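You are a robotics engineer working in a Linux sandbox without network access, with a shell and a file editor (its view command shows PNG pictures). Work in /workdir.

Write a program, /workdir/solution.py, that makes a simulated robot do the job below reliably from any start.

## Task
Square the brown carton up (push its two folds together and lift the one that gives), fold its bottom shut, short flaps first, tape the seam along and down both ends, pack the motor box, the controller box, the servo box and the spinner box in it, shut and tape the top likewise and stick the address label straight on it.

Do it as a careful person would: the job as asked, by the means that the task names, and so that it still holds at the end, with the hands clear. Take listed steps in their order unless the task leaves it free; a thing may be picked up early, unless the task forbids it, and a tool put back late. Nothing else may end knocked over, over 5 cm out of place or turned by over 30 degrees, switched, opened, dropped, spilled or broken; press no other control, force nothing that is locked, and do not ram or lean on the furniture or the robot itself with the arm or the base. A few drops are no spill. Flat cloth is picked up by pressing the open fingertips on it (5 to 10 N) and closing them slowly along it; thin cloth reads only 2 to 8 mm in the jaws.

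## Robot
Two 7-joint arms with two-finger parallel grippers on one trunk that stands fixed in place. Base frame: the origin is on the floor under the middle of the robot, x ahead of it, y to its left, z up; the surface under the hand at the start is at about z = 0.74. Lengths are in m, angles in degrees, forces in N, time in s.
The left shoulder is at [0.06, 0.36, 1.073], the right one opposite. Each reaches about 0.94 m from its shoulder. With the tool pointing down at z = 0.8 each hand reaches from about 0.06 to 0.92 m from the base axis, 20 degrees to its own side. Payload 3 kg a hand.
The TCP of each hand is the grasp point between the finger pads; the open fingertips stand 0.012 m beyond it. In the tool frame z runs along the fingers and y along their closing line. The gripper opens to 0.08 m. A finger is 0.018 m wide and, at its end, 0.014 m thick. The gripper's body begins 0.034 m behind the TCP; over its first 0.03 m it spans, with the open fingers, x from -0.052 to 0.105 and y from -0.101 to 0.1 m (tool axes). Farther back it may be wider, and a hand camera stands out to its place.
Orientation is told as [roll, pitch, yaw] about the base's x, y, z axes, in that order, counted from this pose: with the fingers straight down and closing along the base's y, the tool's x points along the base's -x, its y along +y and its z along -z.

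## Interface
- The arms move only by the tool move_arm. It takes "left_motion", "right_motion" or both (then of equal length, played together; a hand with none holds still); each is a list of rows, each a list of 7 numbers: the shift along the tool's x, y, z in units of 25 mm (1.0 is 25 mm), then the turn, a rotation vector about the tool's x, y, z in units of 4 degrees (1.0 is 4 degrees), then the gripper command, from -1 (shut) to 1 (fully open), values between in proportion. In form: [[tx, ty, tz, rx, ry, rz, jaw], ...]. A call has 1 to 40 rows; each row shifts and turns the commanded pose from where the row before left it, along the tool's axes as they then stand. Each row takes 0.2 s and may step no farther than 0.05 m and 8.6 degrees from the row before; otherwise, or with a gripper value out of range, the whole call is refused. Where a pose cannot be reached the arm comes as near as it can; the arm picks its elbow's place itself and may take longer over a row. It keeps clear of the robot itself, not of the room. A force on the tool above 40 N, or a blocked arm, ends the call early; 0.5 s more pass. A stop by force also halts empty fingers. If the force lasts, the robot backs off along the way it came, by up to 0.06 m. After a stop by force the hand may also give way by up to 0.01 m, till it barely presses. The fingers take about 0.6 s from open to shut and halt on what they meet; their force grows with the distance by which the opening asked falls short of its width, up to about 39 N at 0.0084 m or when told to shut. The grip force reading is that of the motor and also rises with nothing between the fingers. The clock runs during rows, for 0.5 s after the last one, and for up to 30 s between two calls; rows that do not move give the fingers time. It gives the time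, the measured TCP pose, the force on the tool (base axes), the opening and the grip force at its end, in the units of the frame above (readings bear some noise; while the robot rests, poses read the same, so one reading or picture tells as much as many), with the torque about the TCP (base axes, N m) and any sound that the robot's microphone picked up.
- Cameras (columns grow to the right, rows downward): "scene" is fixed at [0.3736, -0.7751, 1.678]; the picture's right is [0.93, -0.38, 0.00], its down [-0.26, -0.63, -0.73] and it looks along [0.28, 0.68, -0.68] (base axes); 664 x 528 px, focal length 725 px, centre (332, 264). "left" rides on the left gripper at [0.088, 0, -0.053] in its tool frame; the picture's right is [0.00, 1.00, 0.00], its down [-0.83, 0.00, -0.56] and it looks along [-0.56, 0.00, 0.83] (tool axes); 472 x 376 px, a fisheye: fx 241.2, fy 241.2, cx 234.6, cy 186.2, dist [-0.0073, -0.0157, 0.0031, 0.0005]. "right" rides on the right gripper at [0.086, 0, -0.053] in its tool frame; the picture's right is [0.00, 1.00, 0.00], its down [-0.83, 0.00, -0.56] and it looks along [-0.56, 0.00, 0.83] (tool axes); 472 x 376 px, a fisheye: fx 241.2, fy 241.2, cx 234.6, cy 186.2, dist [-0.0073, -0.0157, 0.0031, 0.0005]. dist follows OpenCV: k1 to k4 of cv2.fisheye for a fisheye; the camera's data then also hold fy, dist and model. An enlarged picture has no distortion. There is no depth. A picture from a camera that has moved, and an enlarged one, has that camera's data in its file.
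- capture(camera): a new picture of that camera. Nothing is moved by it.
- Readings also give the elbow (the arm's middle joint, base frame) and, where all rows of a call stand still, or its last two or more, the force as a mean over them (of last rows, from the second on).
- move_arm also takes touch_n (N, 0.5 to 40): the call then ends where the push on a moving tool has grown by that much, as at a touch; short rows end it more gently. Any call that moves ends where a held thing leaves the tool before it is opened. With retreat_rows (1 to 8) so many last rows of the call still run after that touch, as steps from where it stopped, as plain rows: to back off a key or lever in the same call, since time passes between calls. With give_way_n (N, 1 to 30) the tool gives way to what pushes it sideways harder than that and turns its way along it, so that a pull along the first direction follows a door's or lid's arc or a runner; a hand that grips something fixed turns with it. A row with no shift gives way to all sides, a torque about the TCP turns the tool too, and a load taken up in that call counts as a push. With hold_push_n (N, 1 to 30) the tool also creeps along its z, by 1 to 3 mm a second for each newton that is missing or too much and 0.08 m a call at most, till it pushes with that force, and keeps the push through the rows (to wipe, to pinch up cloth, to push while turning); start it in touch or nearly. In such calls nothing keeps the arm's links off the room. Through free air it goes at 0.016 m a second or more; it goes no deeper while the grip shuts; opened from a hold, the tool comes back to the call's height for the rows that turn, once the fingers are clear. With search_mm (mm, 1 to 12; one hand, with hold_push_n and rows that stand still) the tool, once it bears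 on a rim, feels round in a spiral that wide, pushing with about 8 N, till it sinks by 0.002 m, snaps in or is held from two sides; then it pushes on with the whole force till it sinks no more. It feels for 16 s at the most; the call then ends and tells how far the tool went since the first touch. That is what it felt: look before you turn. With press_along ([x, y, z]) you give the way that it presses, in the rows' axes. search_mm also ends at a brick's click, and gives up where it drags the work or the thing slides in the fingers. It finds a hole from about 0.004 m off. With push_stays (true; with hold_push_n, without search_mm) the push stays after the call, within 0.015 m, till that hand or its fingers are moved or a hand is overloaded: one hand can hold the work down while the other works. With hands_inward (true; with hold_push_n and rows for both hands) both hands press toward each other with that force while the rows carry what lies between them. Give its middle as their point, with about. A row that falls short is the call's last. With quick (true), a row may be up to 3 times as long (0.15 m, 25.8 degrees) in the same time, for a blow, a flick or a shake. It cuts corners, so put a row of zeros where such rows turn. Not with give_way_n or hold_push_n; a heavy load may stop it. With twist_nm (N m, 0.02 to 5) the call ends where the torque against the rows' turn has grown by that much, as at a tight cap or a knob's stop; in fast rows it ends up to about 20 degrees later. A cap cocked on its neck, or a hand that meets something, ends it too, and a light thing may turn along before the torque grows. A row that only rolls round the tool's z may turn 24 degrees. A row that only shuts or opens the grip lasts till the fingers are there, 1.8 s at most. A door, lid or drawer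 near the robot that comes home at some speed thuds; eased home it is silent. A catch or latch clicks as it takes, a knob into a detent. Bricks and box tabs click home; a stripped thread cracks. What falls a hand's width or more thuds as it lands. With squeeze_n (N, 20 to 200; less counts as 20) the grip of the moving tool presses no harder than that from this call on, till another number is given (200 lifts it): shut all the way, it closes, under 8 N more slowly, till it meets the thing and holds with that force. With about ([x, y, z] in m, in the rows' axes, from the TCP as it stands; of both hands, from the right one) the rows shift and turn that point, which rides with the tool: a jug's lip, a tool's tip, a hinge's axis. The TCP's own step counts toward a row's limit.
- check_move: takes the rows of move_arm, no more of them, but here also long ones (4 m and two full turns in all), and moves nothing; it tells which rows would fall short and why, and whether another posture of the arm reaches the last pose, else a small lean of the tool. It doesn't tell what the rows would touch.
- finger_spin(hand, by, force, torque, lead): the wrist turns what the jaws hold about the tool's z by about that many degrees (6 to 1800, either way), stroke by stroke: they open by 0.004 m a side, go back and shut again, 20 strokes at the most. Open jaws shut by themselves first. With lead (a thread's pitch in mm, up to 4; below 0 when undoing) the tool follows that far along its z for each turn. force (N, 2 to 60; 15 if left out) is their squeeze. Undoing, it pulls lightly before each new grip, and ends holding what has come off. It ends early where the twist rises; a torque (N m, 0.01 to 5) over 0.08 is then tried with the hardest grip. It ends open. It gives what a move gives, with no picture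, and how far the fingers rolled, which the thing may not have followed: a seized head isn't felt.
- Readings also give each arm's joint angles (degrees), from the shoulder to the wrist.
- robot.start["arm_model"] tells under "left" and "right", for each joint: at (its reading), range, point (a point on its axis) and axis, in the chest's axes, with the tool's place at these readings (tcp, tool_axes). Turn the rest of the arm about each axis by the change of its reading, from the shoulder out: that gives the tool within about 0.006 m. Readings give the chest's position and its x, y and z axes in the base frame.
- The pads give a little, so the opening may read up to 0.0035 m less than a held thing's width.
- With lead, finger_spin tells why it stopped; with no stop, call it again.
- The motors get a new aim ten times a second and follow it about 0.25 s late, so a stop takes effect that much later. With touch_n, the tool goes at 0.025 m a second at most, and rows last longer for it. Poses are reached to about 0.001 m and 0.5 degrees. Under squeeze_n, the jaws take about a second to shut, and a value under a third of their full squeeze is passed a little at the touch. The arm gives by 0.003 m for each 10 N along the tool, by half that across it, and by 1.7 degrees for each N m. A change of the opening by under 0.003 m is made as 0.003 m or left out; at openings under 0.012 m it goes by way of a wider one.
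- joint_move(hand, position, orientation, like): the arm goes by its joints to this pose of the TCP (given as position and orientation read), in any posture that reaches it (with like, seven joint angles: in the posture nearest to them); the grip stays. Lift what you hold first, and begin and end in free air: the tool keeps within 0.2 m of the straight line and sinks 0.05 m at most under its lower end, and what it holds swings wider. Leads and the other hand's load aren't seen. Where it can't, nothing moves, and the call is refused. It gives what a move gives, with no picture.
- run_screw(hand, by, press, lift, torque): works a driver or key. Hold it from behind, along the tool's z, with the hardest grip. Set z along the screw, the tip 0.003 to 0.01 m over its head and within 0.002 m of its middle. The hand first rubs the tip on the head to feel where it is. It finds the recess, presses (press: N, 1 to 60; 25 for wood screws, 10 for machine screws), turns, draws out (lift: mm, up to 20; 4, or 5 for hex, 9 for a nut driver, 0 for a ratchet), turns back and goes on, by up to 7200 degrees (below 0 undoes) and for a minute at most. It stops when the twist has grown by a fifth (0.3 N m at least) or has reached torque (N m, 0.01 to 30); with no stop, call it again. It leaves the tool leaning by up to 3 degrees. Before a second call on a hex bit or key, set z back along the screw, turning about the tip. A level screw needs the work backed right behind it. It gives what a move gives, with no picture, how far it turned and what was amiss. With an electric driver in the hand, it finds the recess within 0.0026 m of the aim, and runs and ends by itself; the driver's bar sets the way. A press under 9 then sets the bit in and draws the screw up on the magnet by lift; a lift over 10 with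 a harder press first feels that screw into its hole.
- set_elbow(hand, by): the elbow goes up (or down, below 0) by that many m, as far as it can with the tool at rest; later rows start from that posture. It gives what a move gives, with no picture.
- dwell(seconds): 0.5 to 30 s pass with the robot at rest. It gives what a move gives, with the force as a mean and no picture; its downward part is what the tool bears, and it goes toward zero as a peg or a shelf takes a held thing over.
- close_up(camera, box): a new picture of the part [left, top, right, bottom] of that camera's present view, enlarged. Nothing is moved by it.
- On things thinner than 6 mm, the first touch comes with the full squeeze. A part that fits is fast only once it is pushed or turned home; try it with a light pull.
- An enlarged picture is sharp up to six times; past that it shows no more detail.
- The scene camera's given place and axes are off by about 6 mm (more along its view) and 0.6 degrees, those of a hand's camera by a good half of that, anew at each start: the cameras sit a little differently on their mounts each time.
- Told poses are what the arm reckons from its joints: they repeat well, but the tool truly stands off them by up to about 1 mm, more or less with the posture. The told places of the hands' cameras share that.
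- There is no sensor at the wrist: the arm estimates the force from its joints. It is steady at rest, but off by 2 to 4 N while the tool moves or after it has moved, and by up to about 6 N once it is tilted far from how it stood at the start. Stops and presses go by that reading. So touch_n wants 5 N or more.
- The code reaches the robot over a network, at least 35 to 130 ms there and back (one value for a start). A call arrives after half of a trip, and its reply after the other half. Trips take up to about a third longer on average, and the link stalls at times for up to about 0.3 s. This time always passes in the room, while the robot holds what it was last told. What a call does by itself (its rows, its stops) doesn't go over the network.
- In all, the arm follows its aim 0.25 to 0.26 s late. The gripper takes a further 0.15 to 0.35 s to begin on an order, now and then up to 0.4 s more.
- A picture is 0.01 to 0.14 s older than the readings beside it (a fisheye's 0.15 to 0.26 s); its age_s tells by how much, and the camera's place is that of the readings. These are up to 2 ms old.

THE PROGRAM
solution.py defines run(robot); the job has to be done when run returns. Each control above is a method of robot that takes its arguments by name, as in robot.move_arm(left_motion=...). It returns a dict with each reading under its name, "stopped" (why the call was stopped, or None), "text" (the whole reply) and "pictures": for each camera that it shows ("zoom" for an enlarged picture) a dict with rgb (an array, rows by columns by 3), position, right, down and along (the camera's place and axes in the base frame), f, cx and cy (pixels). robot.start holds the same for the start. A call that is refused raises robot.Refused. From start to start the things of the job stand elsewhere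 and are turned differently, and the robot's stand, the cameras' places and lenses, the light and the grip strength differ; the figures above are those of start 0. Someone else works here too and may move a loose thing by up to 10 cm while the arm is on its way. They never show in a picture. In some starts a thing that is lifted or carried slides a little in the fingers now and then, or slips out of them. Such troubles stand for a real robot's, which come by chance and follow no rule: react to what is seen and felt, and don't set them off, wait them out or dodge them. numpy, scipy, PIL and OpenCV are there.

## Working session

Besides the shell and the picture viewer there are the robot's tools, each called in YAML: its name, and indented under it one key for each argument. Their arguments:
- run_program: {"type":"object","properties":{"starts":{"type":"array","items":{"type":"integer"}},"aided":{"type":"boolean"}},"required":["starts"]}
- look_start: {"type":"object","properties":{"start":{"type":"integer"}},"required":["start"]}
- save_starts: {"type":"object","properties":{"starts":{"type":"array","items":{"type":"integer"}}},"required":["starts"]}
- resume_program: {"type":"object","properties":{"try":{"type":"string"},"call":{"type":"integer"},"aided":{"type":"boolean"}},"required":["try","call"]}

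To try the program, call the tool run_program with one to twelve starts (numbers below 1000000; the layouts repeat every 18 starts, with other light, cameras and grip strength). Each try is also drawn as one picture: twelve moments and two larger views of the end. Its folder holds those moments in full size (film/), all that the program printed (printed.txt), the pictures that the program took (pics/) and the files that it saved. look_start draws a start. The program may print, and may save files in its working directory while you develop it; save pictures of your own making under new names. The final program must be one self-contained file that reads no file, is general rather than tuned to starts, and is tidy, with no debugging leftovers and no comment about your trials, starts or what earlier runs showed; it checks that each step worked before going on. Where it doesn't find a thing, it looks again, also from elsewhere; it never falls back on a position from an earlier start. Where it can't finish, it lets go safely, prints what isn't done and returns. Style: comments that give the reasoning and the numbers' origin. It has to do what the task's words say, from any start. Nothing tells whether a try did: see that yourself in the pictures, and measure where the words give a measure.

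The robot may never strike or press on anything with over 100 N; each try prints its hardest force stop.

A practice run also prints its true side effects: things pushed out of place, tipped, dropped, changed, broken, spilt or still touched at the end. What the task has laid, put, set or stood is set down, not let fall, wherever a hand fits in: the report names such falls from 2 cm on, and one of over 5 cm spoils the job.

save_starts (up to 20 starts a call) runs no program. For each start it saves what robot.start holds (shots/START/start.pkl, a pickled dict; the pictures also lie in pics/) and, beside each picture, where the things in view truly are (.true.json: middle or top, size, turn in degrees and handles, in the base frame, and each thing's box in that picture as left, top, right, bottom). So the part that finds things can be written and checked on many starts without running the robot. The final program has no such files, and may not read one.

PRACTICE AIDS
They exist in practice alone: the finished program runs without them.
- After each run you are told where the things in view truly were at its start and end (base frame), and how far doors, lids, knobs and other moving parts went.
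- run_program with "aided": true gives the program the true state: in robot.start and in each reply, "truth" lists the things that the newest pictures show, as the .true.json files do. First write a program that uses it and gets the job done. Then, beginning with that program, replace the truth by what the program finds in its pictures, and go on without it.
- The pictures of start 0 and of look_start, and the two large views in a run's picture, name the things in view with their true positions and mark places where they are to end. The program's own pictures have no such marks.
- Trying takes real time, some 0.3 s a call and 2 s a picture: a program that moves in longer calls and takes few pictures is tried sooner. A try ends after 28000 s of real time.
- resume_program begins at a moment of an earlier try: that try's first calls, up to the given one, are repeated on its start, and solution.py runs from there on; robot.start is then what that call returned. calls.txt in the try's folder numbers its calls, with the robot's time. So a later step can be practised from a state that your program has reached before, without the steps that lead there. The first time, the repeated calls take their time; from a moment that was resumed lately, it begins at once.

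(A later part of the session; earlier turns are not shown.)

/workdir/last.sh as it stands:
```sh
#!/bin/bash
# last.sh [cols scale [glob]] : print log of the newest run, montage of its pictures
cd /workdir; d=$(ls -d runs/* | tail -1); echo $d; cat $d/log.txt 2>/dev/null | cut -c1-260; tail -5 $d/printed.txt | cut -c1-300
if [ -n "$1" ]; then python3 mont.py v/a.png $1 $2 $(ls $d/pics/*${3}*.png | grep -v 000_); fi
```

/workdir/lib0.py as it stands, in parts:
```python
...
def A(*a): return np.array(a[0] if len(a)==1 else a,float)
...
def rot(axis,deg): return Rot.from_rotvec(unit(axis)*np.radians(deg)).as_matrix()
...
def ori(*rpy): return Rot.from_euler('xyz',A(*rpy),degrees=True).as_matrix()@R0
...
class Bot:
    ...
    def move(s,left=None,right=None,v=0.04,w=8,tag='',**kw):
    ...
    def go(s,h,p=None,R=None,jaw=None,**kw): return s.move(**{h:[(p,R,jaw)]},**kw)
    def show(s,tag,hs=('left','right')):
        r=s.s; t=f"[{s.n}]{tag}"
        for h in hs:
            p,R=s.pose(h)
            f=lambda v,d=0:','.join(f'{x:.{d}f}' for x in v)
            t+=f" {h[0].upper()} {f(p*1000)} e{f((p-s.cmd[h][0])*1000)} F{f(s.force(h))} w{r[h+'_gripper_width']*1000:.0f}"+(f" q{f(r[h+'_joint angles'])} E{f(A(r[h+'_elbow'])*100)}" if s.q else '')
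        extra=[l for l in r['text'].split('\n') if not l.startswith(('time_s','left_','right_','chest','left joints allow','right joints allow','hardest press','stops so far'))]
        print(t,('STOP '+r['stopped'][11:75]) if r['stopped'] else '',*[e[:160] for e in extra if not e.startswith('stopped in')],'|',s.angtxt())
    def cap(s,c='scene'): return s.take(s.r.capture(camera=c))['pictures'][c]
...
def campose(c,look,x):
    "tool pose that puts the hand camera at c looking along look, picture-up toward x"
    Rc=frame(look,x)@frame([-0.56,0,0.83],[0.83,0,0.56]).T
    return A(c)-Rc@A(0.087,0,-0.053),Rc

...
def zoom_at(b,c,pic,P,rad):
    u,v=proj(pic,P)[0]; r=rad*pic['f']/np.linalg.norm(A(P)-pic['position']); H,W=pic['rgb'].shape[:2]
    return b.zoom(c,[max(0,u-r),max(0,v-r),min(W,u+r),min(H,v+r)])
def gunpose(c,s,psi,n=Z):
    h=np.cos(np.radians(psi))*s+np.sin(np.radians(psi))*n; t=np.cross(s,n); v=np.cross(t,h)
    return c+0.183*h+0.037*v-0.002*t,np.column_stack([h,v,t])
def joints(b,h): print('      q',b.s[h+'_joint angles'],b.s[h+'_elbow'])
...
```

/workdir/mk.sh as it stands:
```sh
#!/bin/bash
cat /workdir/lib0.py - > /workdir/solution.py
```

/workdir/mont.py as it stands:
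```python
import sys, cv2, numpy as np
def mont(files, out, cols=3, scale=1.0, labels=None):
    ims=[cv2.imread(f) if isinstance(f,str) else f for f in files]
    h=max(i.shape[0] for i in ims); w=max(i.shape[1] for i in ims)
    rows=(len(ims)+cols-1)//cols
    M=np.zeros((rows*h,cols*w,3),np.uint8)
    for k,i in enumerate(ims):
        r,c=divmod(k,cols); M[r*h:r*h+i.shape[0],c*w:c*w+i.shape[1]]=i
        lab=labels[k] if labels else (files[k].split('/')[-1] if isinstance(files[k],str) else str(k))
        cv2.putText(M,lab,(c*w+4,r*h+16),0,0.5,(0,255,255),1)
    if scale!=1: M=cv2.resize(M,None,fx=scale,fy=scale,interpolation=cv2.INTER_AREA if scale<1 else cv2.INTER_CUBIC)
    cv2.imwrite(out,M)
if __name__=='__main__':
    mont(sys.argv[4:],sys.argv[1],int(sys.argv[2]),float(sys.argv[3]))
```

```bash
cd /workdir; ./last.sh 2 0.8 zoom
```

```text
runs/029_start15
[2] c[ 32.   0. -70.] Ty0.08 w0.0218 R 728,-80,1024 e0,-0,1 F0,-0,-3 w22  | kb=90 fb=90 lb=90 lw=88 rb=90 C=527,-154,864,y0,t90
[3] c[ 16.   0. -70.] Ty0.1 w0.0218 R 713,-80,1024 e1,-1,1 F-0,-1,-4 w22  | 
[4] c[ 12.   0. -70.] Ty0.24 w0.0218 R 709,-80,1024 e1,-1,1 F-1,-0,-4 w22  | 
[5] c[  9.   0. -70.] Ty0.3 w0.0218 R 706,-79,1024 e1,1,1 F-1,-2,-4 w22  | 
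[6] c[  6.   0. -70.] Ty-0.33 w0.0218 R 703,-80,1024 e1,-0,0 F2,-1,-5 w22  | 
[7] c[  6.   0. -60.] Ty-0.24 w0.0218 R 703,-80,1033 e0,-1,0 F1,-0,-4 w22  | 
[8] c[  4.   0. -60.] Ty-0.45 w0.0218 R 702,-80,1034 e1,-1,1 F3,-0,-6 w22  | 
[9] c[  4.   0. -50.] Ty-0.43 w0.0218 R 701,-80,1044 e1,-1,1 F2,0,-6 w22  | kt=1
[10] c[  2.   0. -50.] Ty-0.53 w0.0218 R 700,-80,1044 e2,-0,1 F3,-0,-6 w22  | 
[11] c[  2.   0. -40.] Ty-0.65 w0.0218 R 700,-80,1054 e1,-1,1 F4,-1,-6 w22  heard: rip | 
[12] c[ -1.   0. -40.] Ty-1.01 w0.0218 R 698,-81,1054 e2,-1,1 F7,-1,-4 w22  | 
[13] c[ -1.   0. -30.] Ty-0.82 w0.0218 R 698,-80,1064 e2,-0,1 F5,-2,-5 w22  heard: rip | lw=87
[14] c[ -1.   0. -20.] Ty-0.91 w0.0218 R 697,-81,1074 e2,-1,1 F5,-0,-6 w22  | 
[15] c[ -1.   0. -10.] Ty-0.76 w0.0221 R 698,-80,1084 e2,-1,1 F4,-0,-6 w22  heard: rip | 
[16] c[  7.   0. -10.] Ty0.04 w0.0218 R 704,-80,1084 e0,-0,1 F-2,-1,-4 w22  | 
[17] c[ 17.   0. -10.] Ty-0.03 w0.0218 R 714,-80,1084 e1,-0,1 F-2,0,-4 w22  | 
[18] c[27.  0. 10.] Ty0.07 w0.0218 R 724,-79,1103 e1,1,0 F-1,-0,-5 w22  | 
[19] c[32.  0. 40.] Ty0.15 w0.0218 R 728,-79,1134 e0,0,0 F-1,-1,-5 w22  | 
[20] L 454,-81,1022 e0,1,-0 F1,-2,-2 w80  | kb=53 fb=53 lb=89 lw=88 rb=89
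[21]jm L 511,-0,918 e0,0,0 F-0,-2,6 w80 STOP ft hand): the force on the tool passed its limit at 40 N (the re stopped (left hand): the force on the tool passed its limit at 40 N (the readings are from after the stop); the commanded pose is now the measured one
```

View /workdir/v/a.png

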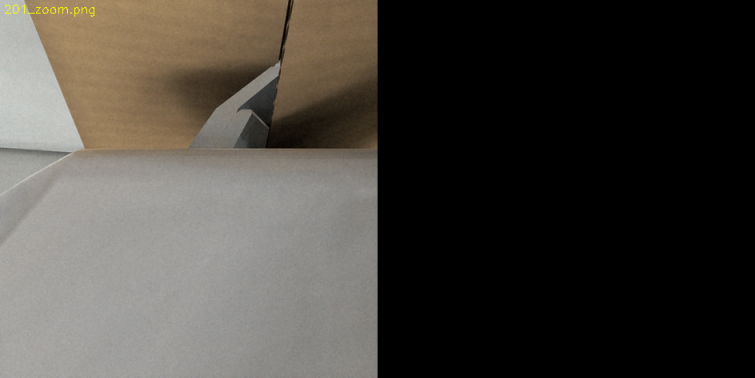

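```bash
cd /workdir
./mk.sh <<'E'
def run(robot):
    b=Bot(robot); b.q=False
    b.cmd['left']=(b.cmd['left'][0]-0.007*Z,b.cmd['left'][1])
    E=A(0.6435,-0.0775,0.914); r=0.010; E2=E-0.227*X; M=(E+E2)/2
    sc=b.cap('scene')
    def g(c,a,**k):
        b.verbose=False; b.go('right',*gunpose(c,-X,a),**k); b.verbose=True
        b.show(f" c{((c-E)*1000).round()}@{a} Ty{b.s['right_torque'][1]} w{b.s['right_gripper_width']}",['right'])
    for d,z in ((0.02,-0.07),(-0.008,-0.07),(-0.008,-0.04),(-0.008,-0.008)): g(E+(r+d)*X+z*Z,95,v=0.01)
    for x,z in ((0.001,0.002),(-0.002,0.007),(-0.006,0.009)): g(E+x*X+z*Z,95,v=0.005)
    g(E-0.008*X+0.008*Z,105,w=3)
    for x in (0.012,0.03,0.06,0.09): g(E+(r-0.004)*Z-x*X,105,v=0.01)
    zoom_at(b,'scene',sc,E,0.12)
    b.go('left',b.cmd['left'][0]+0.07*Z); b.go('left',M+0.25*Y+0.12*Z,ori(0,0,0))
    for x in (0.13,0.18,0.215): g(E+(r-0.004)*Z-x*X,105,v=0.01)
    zoom_at(b,'scene',sc,M,0.15)
    b.q=True
    g(E+(r-0.001)*Z-0.217*X,60,w=4);g(E+(r-0.001)*Z-0.217*X,15,w=4)
    b.q=False
    P=M+0.06*X+0.012*Z
    b.go('left',P+0.1*Z+0.2*Y);b.go('left',P+0.04*Z); b.go('left',P-0.006*Z,v=0.01)
    for t in (20,45,70,90): g(E2+(r-0.004)*(rot(Y,-t)@Z),15,v=0.005)
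    for z in (0.02,0.04,0.06): g(E2-(r-0.004)*X-z*Z,15,v=0.01)
    zoom_at(b,'scene',sc,M,0.2)
    for a in (25,35,40,45,50,55): g(E2-(r-0.004)*X-0.06*Z,a,w=3)
    b.q=True
    g(E2-0.05*X-0.06*Z,55,v=0.01)
    zoom_at(b,'scene',sc,M,0.2); b.cap('left')
E
```

```text
(no output)
```

resume_program:
  try: "027_start15"
  call: 139
  aided: true

```text
start 15: the program ran to its end; ended at 256 s after 42 calls; force stops 1, the hardest at 46 N; side effects: parcel back top is still touched; parcel front top is still touched; parcel gun is still touched; picture: runs/030_start15/film.png
truly, at the start (base frame, m): brown carton middle [0.557, -0.014, 0.742], turned -97.0 degrees; motor box middle [0.553, 0.176, 0.759], turned 133.0 degrees; brown carton inside top [0.515, -0.009, 0.818], turned -97.0 degrees; controller box middle [0.615, 0.366, 0.752], turned 172.0 degrees; servo box middle [0.74, 0.17, 0.755], turned 126.0 degrees; spinner box middle [0.753, 0.278, 0.76], turned 90.0 degrees; address label middle [0.868, 0.314, 0.815], turned -92.0 degrees; brown carton back wall middle [0.538, -0.163, 0.751], turned to 178.0 degrees (shut 90.0, open 0.0); brown carton back top flap middle [0.624, -0.174, 0.751], turned to 0.0 degrees (shut 90.0, open 0.0); brown carton back bottom flap middle [0.452, -0.152, 0.751], turned to 0.0 degrees (shut 90.0, open 0.0); brown carton front top flap middle [0.643, -0.025, 0.742], turned to 0.0 degrees (shut 90.0, open 0.0); brown carton left wall middle [0.561, 0.021, 0.748], turned to 2.0 degrees (shut 90.0, open 0.0); brown carton front bottom flap middle [0.471, -0.003, 0.742], turned to 0.0 degrees (shut 90.0, open 0.0); brown carton left top flap middle [0.643, 0.01, 0.748], turned to 0.0 degrees (shut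 90.0, open 0.0); brown carton left bottom flap middle [0.48, 0.031, 0.748], turned to 0.0 degrees (shut 90.0, open 0.0); red tape gun middle [0.641, -0.413, 0.769], turned 35.0 degrees
truly, at the end (base frame, m): brown carton middle [0.21, -0.104, 0.864], turned -6.0 degrees; motor box middle [0.553, 0.176, 0.759], turned 133.0 degrees; brown carton inside top [0.217, -0.027, 0.906], turned -6.0 degrees; controller box middle [0.615, 0.366, 0.752], turned 172.0 degrees; servo box middle [0.74, 0.17, 0.755], turned 126.0 degrees; spinner box middle [0.753, 0.278, 0.76], turned 90.0 degrees; address label middle [0.868, 0.314, 0.815], turned -92.0 degrees; red tape gun middle [0.34, -0.079, 0.981], turned -2.0 degrees; brown carton right bottom flap middle [0.294, -0.033, 0.908], turned to 89.7 degrees (shut 90.0, open 0.0); brown carton front bottom flap middle [0.213, -0.066, 0.912], turned to 89.9 degrees (shut 90.0, open 0.0); brown carton back bottom flap middle [0.227, 0.011, 0.913], turned to 89.4 degrees (shut 90.0, open 0.0); brown carton right wall middle [0.332, -0.038, 0.864], turned to 87.5 degrees (shut 90.0, open 0.0); brown carton left bottom flap middle [0.147, -0.022, 0.908], turned to 89.7 degrees (shut 90.0, open 0.0); brown carton back wall middle [0.231, 0.049, 0.864], turned to 92.5 degrees (shut 90.0, open 0.0); brown carton left wall middle [0.109, -0.016, 0.864], turned to 87.5 degrees (shut 90.0, open 0.0); brown carton front top flap middle [0.21, -0.103, 0.778], turned to 0.3 degrees (shut 90.0, open 0.0)
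truly, parts that move: brown carton back wall turns from 90 (shut) to 0 (open) degrees: 178 at the start, 92.5 to 178 on the way, 92.5 at the end; brown carton back top flap turns from 90 (shut) to 0 (open) degrees: 0 at the start, 0 to 2.6 on the way, 0.8 at the end; brown carton back bottom flap turns from 90 (shut) to 0 (open) degrees: 0 at the start, 0 to 90.3 on the way, 89.4 at the end; brown carton front top flap turns from 90 (shut) to 0 (open) degrees: 0 at the start, 0 to 0.3 on the way, 0.3 at the end; brown carton left wall turns from 90 (shut) to 0 (open) degrees: 2 at the start, 2 to 87.5 on the way, 87.5 at the end; brown carton front bottom flap turns from 90 (shut) to 0 (open) degrees: 0 at the start, 0 to 90.4 on the way, 89.9 at the end; brown carton left top flap turns from 90 (shut) to 0 (open) degrees: 0 at the start, 0 to 0 on the way, 0 at the end; brown carton left bottom flap turns from 90 (shut) to 0 (open) degrees: 0 at the start, 0 to 90 on the way, 89.7 at the end
```

```bash
cd /workdir; ./last.sh 3 0.8 [mt]
```

```text
runs/030_start15
[2] c[ 30.   0. -70.]@95 Ty-0.07 w0.0218 R 727,-80,1024 e0,0,1 F-2,-0,-4 w22  | kb=90 fb=90 lb=90 lw=88 rb=90 C=527,-154,864,y0,t90
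[3] c[  2.   0. -70.]@95 Ty-0.67 w0.0218 R 700,-81,1024 e1,-1,1 F4,-1,-4 w22  | 
[4] c[  2.   0. -40.]@95 Ty-0.62 w0.0218 R 700,-80,1054 e1,-1,1 F2,-0,-5 w22  heard: rip | kt=1
[5] c[ 2.  0. -8.]@95 Ty-0.76 w0.0218 R 700,-80,1086 e1,-0,1 F4,-2,-4 w22  heard: rip | 
[6] c[1. 0. 2.]@95 Ty-0.71 w0.0218 R 699,-80,1097 e2,-1,2 F2,-0,-4 w22  | 
[7] c[-2.  0.  7.]@95 Ty-0.47 w0.0218 R 695,-80,1102 e1,-0,2 F3,-0,-4 w22  heard: rip | 
[8] c[-6.  0.  9.]@95 Ty-0.85 w0.0218 R 692,-80,1104 e2,-1,2 F4,-0,-2 w22  | 
[9] c[-8.  0.  8.]@105 Ty-1.21 w0.0221 R 721,-81,1093 e2,-1,4 F6,-0,1 w22  | 
[10] c[-12.   0.   6.]@105 Ty-1.3 w0.0221 R 718,-81,1094 e4,-1,7 F11,-1,5 w22  | 
[11] c[-30.   0.   6.]@105 Ty-1.39 w0.0237 R 701,-81,1098 e4,-1,11 F13,-2,16 w24  | 
[12] c[-60.   0.   6.]@105 Ty-1.57 w0.0278 R 669,-81,1089 e3,-2,2 F11,-0,-3 w28  heard: rip | C=526,-155,865,y0,t90
[13] c[-90.   0.   6.]@105 Ty-2.08 w0.0317 R 640,-82,1090 e3,-3,3 F12,-0,-4 w32  | C=525,-155,866,y0,t90
[15] L 454,-80,991 e-0,2,-1 F1,-2,-1 w80  heard: snap | C=255,-137,864,y-4,t90
[16] L 532,174,1034 e1,1,0 F0,-2,-0 w80  | C=255,-137,864,y-5,t90
[17] c[-130.    0.    6.]@105 Ty0.14 w0.0218 R 596,-80,1088 e-0,-1,1 F0,-1,-4 w22  | 
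[18] c[-180.    0.    6.]@105 Ty0.04 w0.0218 R 546,-80,1087 e-0,-1,0 F-0,-1,-4 w22  | 
[19] c[-215.    0.    6.]@105 Ty0.1 w0.0218 R 510,-80,1087 e-1,-0,0 F-0,2,-4 w22  | 
[21] c[-217.    0.    9.]@60 Ty0.39 w0.0218 R 367,-80,1100 e-0,-1,0 F0,0,-3 w22 q10,-26,6,163,103,82,12 E-0,-36,139  | 
[22] c[-217.    0.    9.]@15 Ty0.51 w0.0218 R 302,-80,1043 e0,0,0 F-0,0,-4 w22 q26,-28,-6,174,106,76,-25 E-0,-40,139  right hand out of reach, approached as far as the arm can: row 8 (row 8: joint 4 at its end (1 is at the shoulder); short by 0.009 m and 3.0 d
[23] L 591,123,1026 e1,1,-0 F-2,-1,2 w80  | 
[24] L 590,-76,964 e0,1,-2 F0,-0,1 w80  | 
[25] L 590,-76,919 e-0,1,-1 F0,-1,3 w80  | 
[26] c[-229.    0.    6.]@15 Ty0.24 w0.0218 R 286,-79,1030 e0,0,0 F-2,0,-5 w22  right hand out of reach, approached as far as the arm can: row 5 (row 5: joint 4 at its end (1 is at the shoulder); short by 0.005 m and 1.0 degrees) | 
[27] c[-231.    0.    4.]@15 Ty0.17 w0.0218 R 279,-75,1022 e0,0,0 F-0,-1,-3 w22  right hand out of reach, approached as far as the arm can: row 4 (row 4: joint 4 at its end (1 is at the shoulder); short by 0.004 m and 1.0 degrees) | 
[28] c[-233.    0.    2.]@15 Ty0.5 w0.0218 R 252,-81,1012 e0,0,0 F-0,-2,-0 w22 STOP row 9 (right hand): the force on the tool passed its limit at 46 | kt=0 C=256,-132,864,y-4,t90
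[29] c[-233.    0.    0.]@15 Ty0.35 w0.0218 R 243,-79,997 e0,0,0 F0,-1,-4 w22  | kt=2 C=256,-113,864,y-5,t90
[30] c[-233.    0.  -20.]@15 Ty-0.4 w0.0218 R 243,-79,978 e-0,1,1 F-1,-0,2 w22  | kt=1 C=255,-112,864,y-6,t90
[31] c[-233.    0.  -40.]@15 Ty-1.14 w0.0234 R 243,-76,961 e-1,3,4 F-0,-0,10 w23  | kt=3 C=254,-110,864,y-6,t90
[32] c[-233.    0.  -60.]@15 Ty-1.17 w0.0234 R 243,-77,961 e0,0,0 F-0,-0,9 w23  right hand out of reach, approached as far as the arm can: row 1 (row 1: joint 2, 4 at its end (1 is at the shoulder); short by 0.011 m and 0.0 degrees) | kt=2
[34] c[-233.    0.  -60.]@25 Ty-1.53 w0.0262 R 261,-79,965 e1,0,0 F-2,0,13 w26  | 
[35] c[-233.    0.  -60.]@35 Ty-0.47 w0.0256 R 284,-80,985 e2,-1,-4 F-0,1,1 w26  | kt=1 C=254,-112,864,y-6,t90
[36] c[-233.    0.  -60.]@40 Ty-0.22 w0.0246 R 297,-80,995 e3,-1,-5 F0,-1,1 w25  | C=253,-112,864,y-6,t90
[37] c[-233.    0.  -60.]@45 Ty0.28 w0.0221 R 309,-80,1003 e2,-0,-7 F-3,0,-5 w22  | C=227,-106,864,y-4,t90
[38] c[-233.    0.  -60.]@50 Ty0.42 w0.0221 R 324,-79,1011 e2,0,-7 F-2,0,-5 w22  | 
[39] c[-233.    0.  -60.]@55 Ty0.22 w0.0221 R 339,-80,1017 e3,-0,-8 F-3,-1,-5 w22  | kb=89
[40] c[-277.    0.  -60.]@55 Ty0.37 w0.0218 R 296,-80,1019 e4,-0,-6 F0,0,-4 w22 q91,-68,-75,172,86,20,-12 E15,-64,121  | C=210,-104,864,y-6,t90
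```

View /workdir/v/a.png

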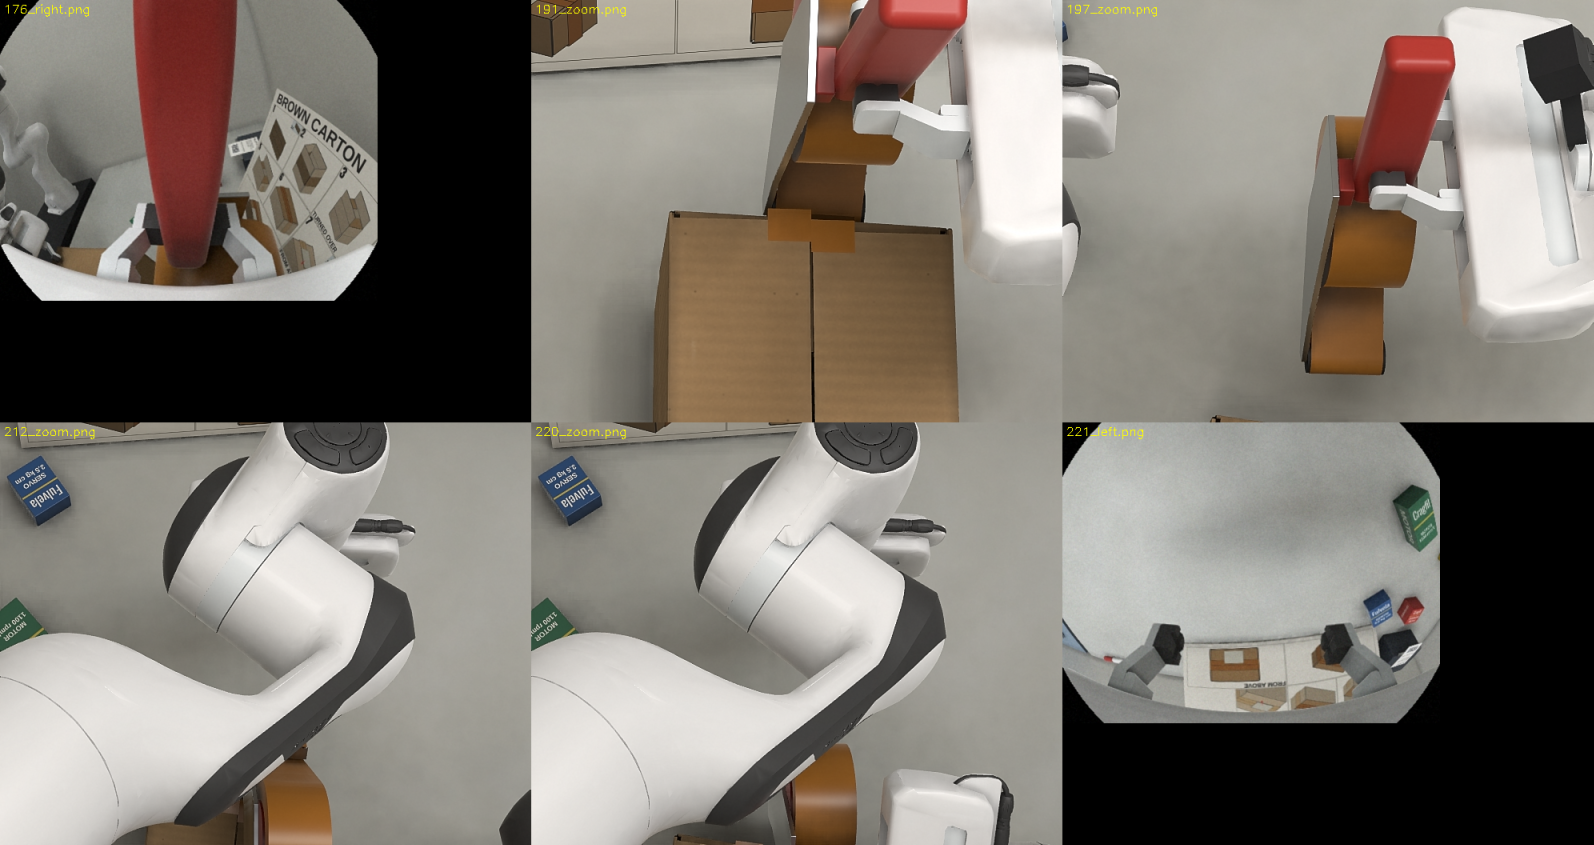

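```bash
cd /workdir; cut -c1-130 runs/010_start15/log.txt | sed 's/|.*//' | head -34; ls runs/009_start15/pics runs/004_start14/pics runs/009_start15
```

```text
[1] R 603,-202,996 e0,-1,-1 F-2,0,-4 w21.8  
      q [-9.2, 23.6, 3.7, 120.5, 84.5, 92.5, 16.0] [0.2601, -0.3869, 1.33]
[2] L 561,30,850 e1,1,-0 F1,1,0 w60.2  
[3] L 560,30,776 e0,-0,0 F-0,-0,1 w60.2  
[4] L 561,30,762 e1,0,5 F-5,1,12 w60.2  
[5] R 602,-202,958 e-0,-0,-1 F1,-0,-4 w21.8  
    T [-0.37, 0.04, 0.11]
[6] R 602,-202,953 e0,-0,-1 F-1,-0,-4 w21.8  
    T [-0.2, 0.31, -0.01]
[7] R 602,-202,951 e-0,-0,-0 F-2,0,-4 w21.8  
    T [-0.36, 0.16, -0.04]
[8] R 603,-202,950 e1,-0,0 F-2,-0,1 w21.8  
    T [-0.57, 0.17, -0.03]
[9] R 602,-202,949 e0,0,2 F-2,-1,7 w21.8  
    T [-0.62, 0.13, -0.03]
[10] R 602,-202,949 e0,0,4 F-3,-1,12 w21.8  
    T [-0.73, 0.03, -0.08]
[11] R 603,-201,949 e1,1,6 F-4,-1,15 w21.8  
    T [-0.54, -0.17, -0.06]
[14] R 594,-202,948 e2,1,5 F2,0,11 w21.8  
    T [-0.41, -0.78, 0.15]
[15] R 574,-202,948 e2,1,5 F2,-0,12 w21.8  
    T [-0.24, -0.68, 0.28]
[16] R 534,-202,948 e2,1,5 F2,-0,12 w21.8  
    T [-0.39, -0.66, 0.07]
[17] R 494,-202,948 e2,0,5 F2,1,13 w21.8  
    T [-0.26, -0.68, 0.27]
[19] R 492,-202,950 e0,-0,0 F1,-1,-0 w21.8  
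    T [-0.26, -0.02, 0.14]
[20] R 492,-202,958 e-0,0,-1 F-1,0,-6 w21.8  
    T [-0.2, 0.24, 0.05]
[21] R 493,-202,969 e1,-0,-0 F-2,1,-4 w21.8  
    T [-0.34, 0.19, 0.0]
[23] R 557,-202,966 e0,0,-1 F-2,-0,-4 w21.8  
runs/004_start14/pics:
000_left.json
000_left.png
000_right.json
000_right.png
000_scene.json
000_scene.png
002_zoom.json
002_zoom.png
004_zoom.json
004_zoom.png
007_zoom.json
007_zoom.png
009_zoom.json
009_zoom.png

runs/009_start15:
calls.txt
film
film.png
gun.pkl
log.txt
pics
printed.txt
solution.py

runs/009_start15/pics:
000_left.json
000_left.png
000_right.json
000_right.png
000_scene.json
000_scene.png
002_right.json
002_right.png
003_zoom.json
003_zoom.png
007_right.json
007_right.png
015_scene.json
015_scene.png
016_zoom.json
016_zoom.png
017_zoom.json
017_zoom.png
```

```bash
cd /workdir; python3 mont.py v/a.png 3 0.9 runs/009_start15/pics/016_zoom.png runs/009_start15/pics/017_zoom.png runs/004_start14/pics/002_zoom.png runs/004_start14/pics/004_zoom.png runs/004_start14/pics/007_zoom.png runs/004_start14/pics/009_zoom.png
```

```text
(no output)
```

View /workdir/v/a.png

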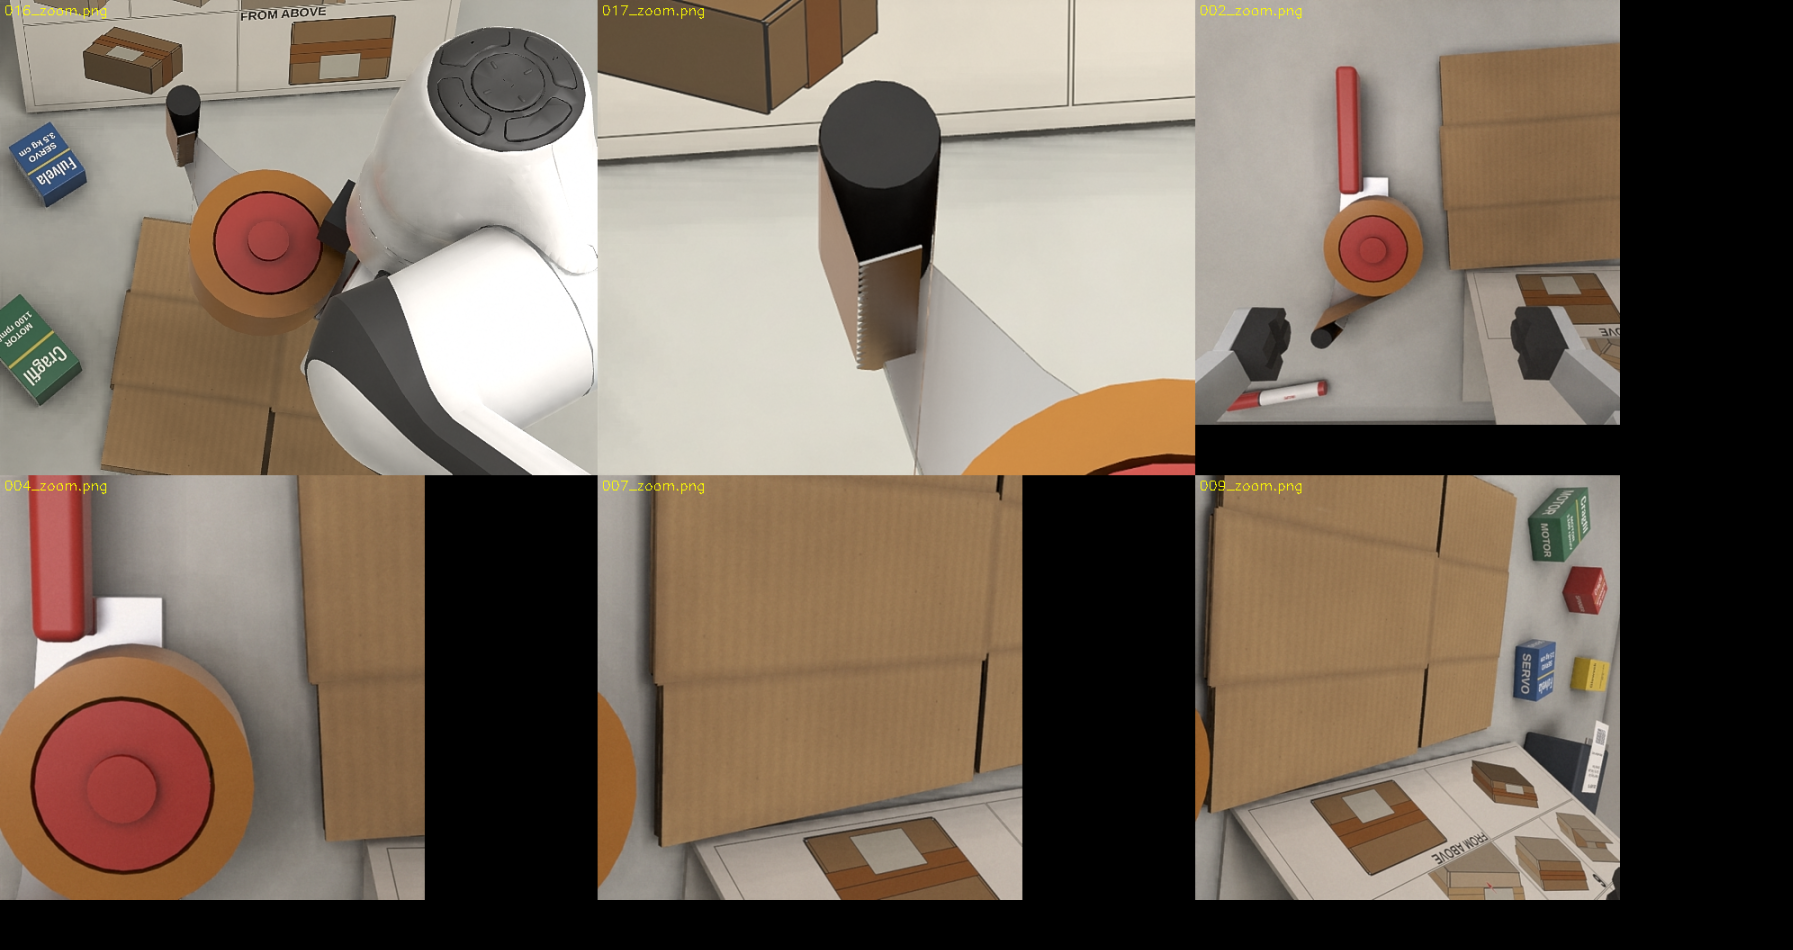

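```bash
cd /workdir; sed -i 's/return c+0.183\*h+0.037\*v/return c+0.185*h+0.035*v/' lib0.py
./mk.sh <<'E'
def run(robot):
    b=Bot(robot); b.q=False
    b.cmd['left']=(b.cmd['left'][0]-0.007*Z,b.cmd['left'][1])
    E=A(0.6435,-0.0775,0.914); r=0.012; E2=E-0.227*X; M=(E+E2)/2
    sc=b.cap('scene')
    def g(c,a,**k):
        b.verbose=False; b.go('right',*gunpose(c,-X,a),**k); b.verbose=True
        b.show(f" c{((c-E)*1000).round()}@{a} Ty{b.s['right_torque'][1]} w{b.s['right_gripper_width']}",['right'])
        if b.s['right_gripper_width']>0.025: 1/0
    for d,z in ((0.02,-0.07),(-0.008,-0.07),(-0.008,-0.008)): g(E+(r+d)*X+z*Z,95,v=0.01)
    for x,z in ((0.003,0.005),(0.001,0.013),(-0.008,0.013)): g(E+x*X+z*Z,95,v=0.005)
    g(E-0.008*X+0.009*Z,100,w=3)
    for x in (0.015,0.03,0.06,0.09): g(E+(r-0.003)*Z-x*X,100,v=0.01)
    zoom_at(b,'scene',sc,E,0.12)
    b.go('left',b.cmd['left'][0]+0.07*Z); b.go('left',M+0.25*Y+0.12*Z,ori(0,0,0))
    for x in (0.13,0.18,0.215): g(E+(r-0.003)*Z-x*X,100,v=0.01)
    zoom_at(b,'scene',sc,M,0.15)
    g(E+(r+0.03)*Z-0.215*X,70,w=4)
    b.go('left',*campose(E+A(0.12,0.2,0.12),A(-0.16,-0.2,-0.14),Z))
    pic=b.cap('left'); zoom_at(b,'left',pic,E-0.05*X,0.15)
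E
```

```text
(no output)
```

resume_program:
  try: "027_start15"
  call: 139
  aided: true

```text
start 15: the program ran to its end; ended at 233 s after 23 calls; force stops 0; side effects: parcel gun is still touched; picture: runs/031_start15/film.png
truly, at the start (base frame, m): brown carton middle [0.557, -0.014, 0.742], turned -97.0 degrees; motor box middle [0.553, 0.176, 0.759], turned 133.0 degrees; brown carton inside top [0.515, -0.009, 0.818], turned -97.0 degrees; controller box middle [0.615, 0.366, 0.752], turned 172.0 degrees; servo box middle [0.74, 0.17, 0.755], turned 126.0 degrees; spinner box middle [0.753, 0.278, 0.76], turned 90.0 degrees; address label middle [0.868, 0.314, 0.815], turned -92.0 degrees; brown carton back wall middle [0.538, -0.163, 0.751], turned to 178.0 degrees (shut 90.0, open 0.0); brown carton back top flap middle [0.624, -0.174, 0.751], turned to 0.0 degrees (shut 90.0, open 0.0); brown carton back bottom flap middle [0.452, -0.152, 0.751], turned to 0.0 degrees (shut 90.0, open 0.0); brown carton front top flap middle [0.643, -0.025, 0.742], turned to 0.0 degrees (shut 90.0, open 0.0); brown carton left wall middle [0.561, 0.021, 0.748], turned to 2.0 degrees (shut 90.0, open 0.0); brown carton front bottom flap middle [0.471, -0.003, 0.742], turned to 0.0 degrees (shut 90.0, open 0.0); brown carton left top flap middle [0.643, 0.01, 0.748], turned to 0.0 degrees (shut 90.0, open 0.0); brown carton left bottom flap middle [0.48, 0.031, 0.748], turned to 0.0 degrees (shut 90.0, open 0.0); red tape gun middle [0.641, -0.413, 0.769], turned 35.0 degrees
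truly, at the end (base frame, m): brown carton middle [0.527, -0.154, 0.864], turned 0.0 degrees; motor box middle [0.553, 0.176, 0.759], turned 133.0 degrees; brown carton inside top [0.527, -0.077, 0.906], turned 0.0 degrees; controller box middle [0.615, 0.366, 0.752], turned 172.0 degrees; servo box middle [0.74, 0.17, 0.755], turned 126.0 degrees; spinner box middle [0.753, 0.278, 0.76], turned 90.0 degrees; address label middle [0.868, 0.314, 0.815], turned -92.0 degrees; red tape gun middle [0.432, -0.078, 1.106], turned 1.0 degrees; brown carton right bottom flap middle [0.604, -0.075, 0.908], turned to 90.0 degrees (shut 90.0, open 0.0); brown carton right wall middle [0.642, -0.077, 0.864], turned to 87.4 degrees (shut 90.0, open 0.0); brown carton back wall middle [0.533, 0.0, 0.864], turned to 92.6 degrees (shut 90.0, open 0.0); brown carton back bottom flap middle [0.533, -0.038, 0.912], turned to 90.3 degrees (shut 90.0, open 0.0); brown carton left bottom flap middle [0.456, -0.079, 0.908], turned to 90.0 degrees (shut 90.0, open 0.0); brown carton right top flap middle [0.642, -0.077, 0.782], turned to -0.0 degrees (shut 90.0, open 0.0); brown carton back top flap middle [0.533, -0.001, 0.778], turned to 1.5 degrees (shut 90.0, open 0.0); brown carton front bottom flap middle [0.527, -0.116, 0.912], turned to 90.3 degrees (shut 90.0, open 0.0)
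truly, parts that move: brown carton back wall turns from 90 (shut) to 0 (open) degrees: 178 at the start, 92.5 to 178 on the way, 92.6 at the end; brown carton back top flap turns from 90 (shut) to 0 (open) degrees: 0 at the start, 0 to 1.5 on the way, 1.5 at the end; brown carton back bottom flap turns from 90 (shut) to 0 (open) degrees: 0 at the start, 0 to 90.3 on the way, 90.3 at the end; brown carton front top flap turns from 90 (shut) to 0 (open) degrees: 0 at the start, 0 to 0 on the way, 0 at the end; brown carton left wall turns from 90 (shut) to 0 (open) degrees: 2 at the start, 2 to 87.5 on the way, 87.4 at the end; brown carton front bottom flap turns from 90 (shut) to 0 (open) degrees: 0 at the start, 0 to 90.3 on the way, 90.3 at the end; brown carton left top flap turns from 90 (shut) to 0 (open) degrees: 0 at the start, 0 to 0 on the way, 0 at the end; brown carton left bottom flap turns from 90 (shut) to 0 (open) degrees: 0 at the start, 0 to 90 on the way, 90 at the end
```

```bash
cd /workdir; ./last.sh 3 0.8 zoom
```

```text
runs/031_start15
[2] c[ 32.   0. -70.]@95 Ty-0.06 w0.0218 R 727,-79,1026 e1,0,1 F-1,-0,-4 w22  | kb=90 fb=90 lb=90 lw=88 rb=90 C=527,-154,864,y0,t90
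[3] c[  4.   0. -70.]@95 Ty-0.5 w0.0218 R 700,-80,1026 e2,-1,1 F3,-1,-4 w22  | 
[4] c[ 4.  0. -8.]@95 Ty-0.67 w0.0218 R 700,-80,1088 e1,-1,1 F4,1,-5 w22  | kt=1
[5] c[3. 0. 5.]@95 Ty-0.17 w0.0218 R 698,-79,1101 e0,0,1 F2,-0,-4 w22  heard: rip | 
[6] c[ 1.  0. 13.]@95 Ty0.14 w0.0218 R 696,-79,1109 e0,0,0 F1,-0,-5 w22  | 
[7] c[-8.  0. 13.]@95 Ty0.05 w0.0218 R 686,-80,1109 e-0,0,0 F0,1,-4 w22  | 
[8] c[-8.  0.  9.]@100 Ty0.55 w0.0218 R 702,-79,1103 e0,0,4 F-1,-1,4 w22  heard: rip | 
[9] c[-15.   0.   9.]@100 Ty0.33 w0.0218 R 696,-79,1103 e0,0,3 F1,-0,4 w22  | 
[10] c[-30.   0.   9.]@100 Ty0.52 w0.0218 R 680,-79,1102 e0,0,3 F2,0,3 w22  heard: rip | 
[11] c[-60.   0.   9.]@100 Ty0.53 w0.0218 R 650,-80,1103 e0,-0,3 F0,0,3 w22  | 
[12] c[-90.   0.   9.]@100 Ty0.42 w0.0218 R 621,-80,1103 e1,-0,3 F1,0,2 w22  heard: rip | 
[14] L 454,-80,991 e0,2,-1 F-1,-2,-0 w80  | 
[15] L 531,174,1034 e1,1,0 F-1,-2,-0 w80  | kt=2
[16] c[-130.    0.    9.]@100 Ty0.45 w0.0218 R 582,-80,1102 e2,0,3 F2,-0,4 w22  heard: rip | 
[17] c[-180.    0.    9.]@100 Ty0.49 w0.0218 R 532,-80,1102 e2,-1,3 F1,0,5 w22  heard: rip | 
[18] c[-215.    0.    9.]@100 Ty0.37 w0.0218 R 497,-80,1102 e2,-1,3 F0,-0,4 w22  heard: rip | lw=87
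[20] c[-215.    0.   42.]@70 Ty0.22 w0.0218 R 399,-80,1141 e1,-0,-0 F1,-1,-4 w22  | 
[21] L 691,94,966 e-35,19,13 F1,-0,2 w80  left hand out of reach, approached as far as the arm can: row 12 (row 12: the arm is stretched; short by 0.009 m and 4.0 degrees) | 
```

View /workdir/v/a.png

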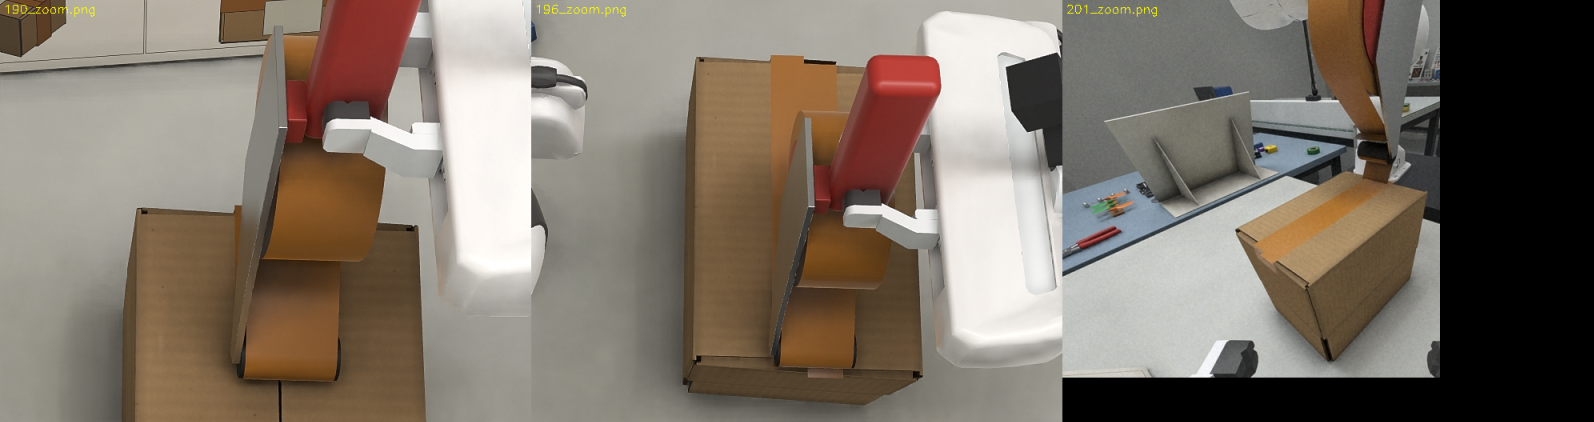

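```bash
cd /workdir; python3 -c "
from PIL import Image
a=Image.open('runs/031_start15/pics/201_zoom.png').crop((190,170,470,470)).resize((700,750),Image.BICUBIC); b=Image.open('runs/031_start15/pics/196_zoom.png').crop((230,380,530,528)).resize((750,370),Image.BICUBIC)
c=Image.new('RGB',(1450,750)); c.paste(a,(0,0)); c.paste(b,(700,0)); c.save('v/a.png')"
```

```text
(no output)
```

View /workdir/v/a.png

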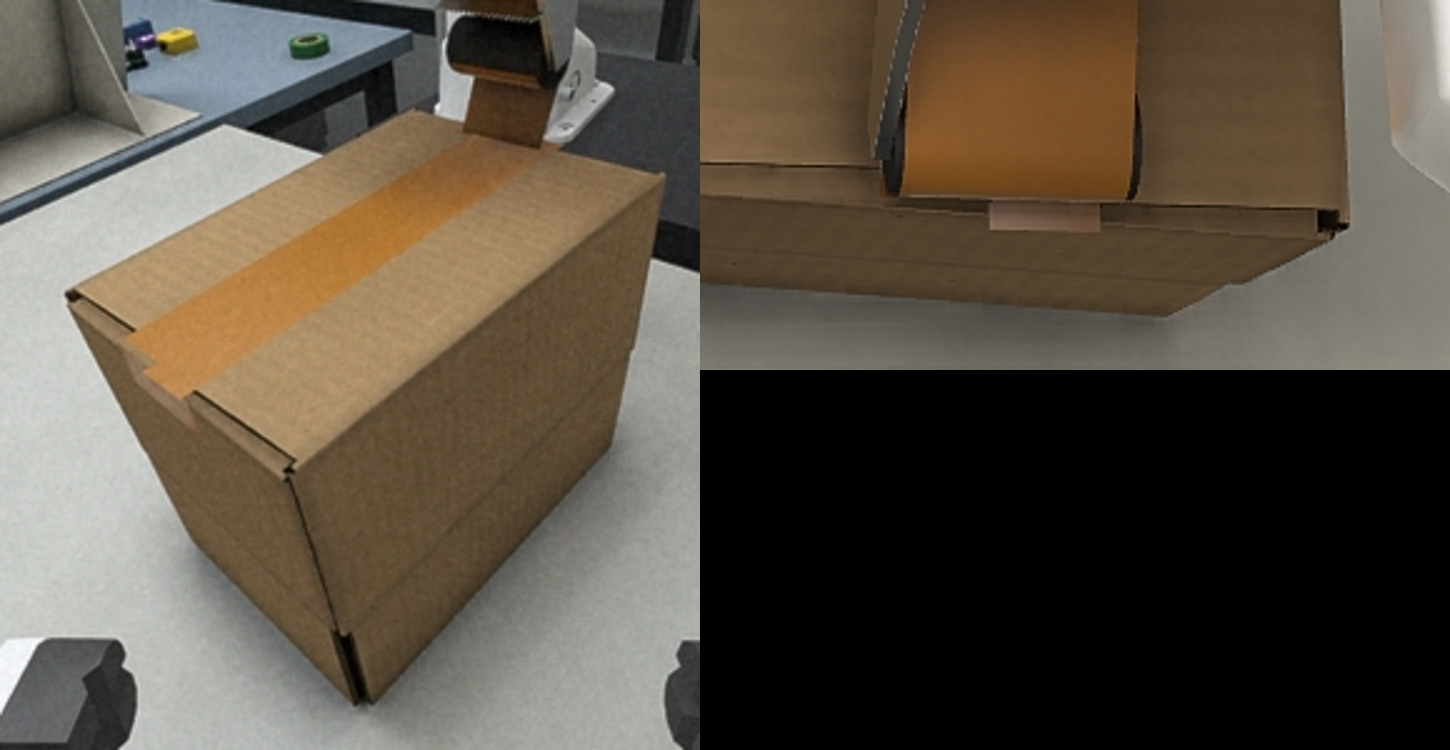

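```bash
cd /workdir
./mk.sh <<'E'
def run(robot):
    b=Bot(robot); b.q=False
    E=A(0.6435,-0.0775,0.914); r=0.012; E2=E-0.227*X; M=(E+E2)/2
    sc=b.cap('scene')
    def g(c,a,**k):
        b.verbose=False; b.go('right',*gunpose(c,-X,a),**k); b.verbose=True
        b.show(f" c{((c-E2)*1000).round()}@{a} Ty{b.s['right_torque'][1]} w{b.s['right_gripper_width']}",['right'])
        if b.s['right_gripper_width']>0.025: 1/0
    P=M+0.06*X+0.012*Z
    b.go('left',P+0.1*Z+0.2*Y);b.go('left',P+0.04*Z); b.go('left',P-0.004*Z,v=0.01)
    D=A(0.08,0.02,0)
    b.move(left=[(P-0.004*Z+D,)],right=[(b.cmd['right'][0]+D,)],v=0.01)
    b.go('left',P-0.006*Z+D)
    E2=E2+D; M=M+D
    b.q=True
    g(E2+0.012*X+0.02*Z,15,w=4)
    b.q=False
    g(E2+0.012*X+0.004*Z,15,v=0.005)
    for t in (0,30,60,90): g(E2+r*(rot(Y,-t)@Z)-A(-0.003*np.sin(np.radians(t)),0,0.008*np.cos(np.radians(t))),15,v=0.005)
    b.q=True
    for z in (0.02,0.04,0.06): g(E2-(r-0.003)*X-z*Z,15,v=0.01)
    b.q=False
    zoom_at(b,'scene',sc,E2,0.15)
    for a in (25,35,40,45,50,55,60): g(E2-(r-0.003)*X-0.06*Z,a,w=3)
    zoom_at(b,'scene',sc,E2,0.15)
    g(E2-0.03*X-0.06*Z,60,v=0.005)
    g(E2-0.05*X-0.06*Z,60,v=0.005)
    g(E2-0.1*X+0.0*Z,60,v=0.01)
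    zoom_at(b,'scene',sc,E2,0.15); b.cap('left')
E
```

```text
(no output)
```

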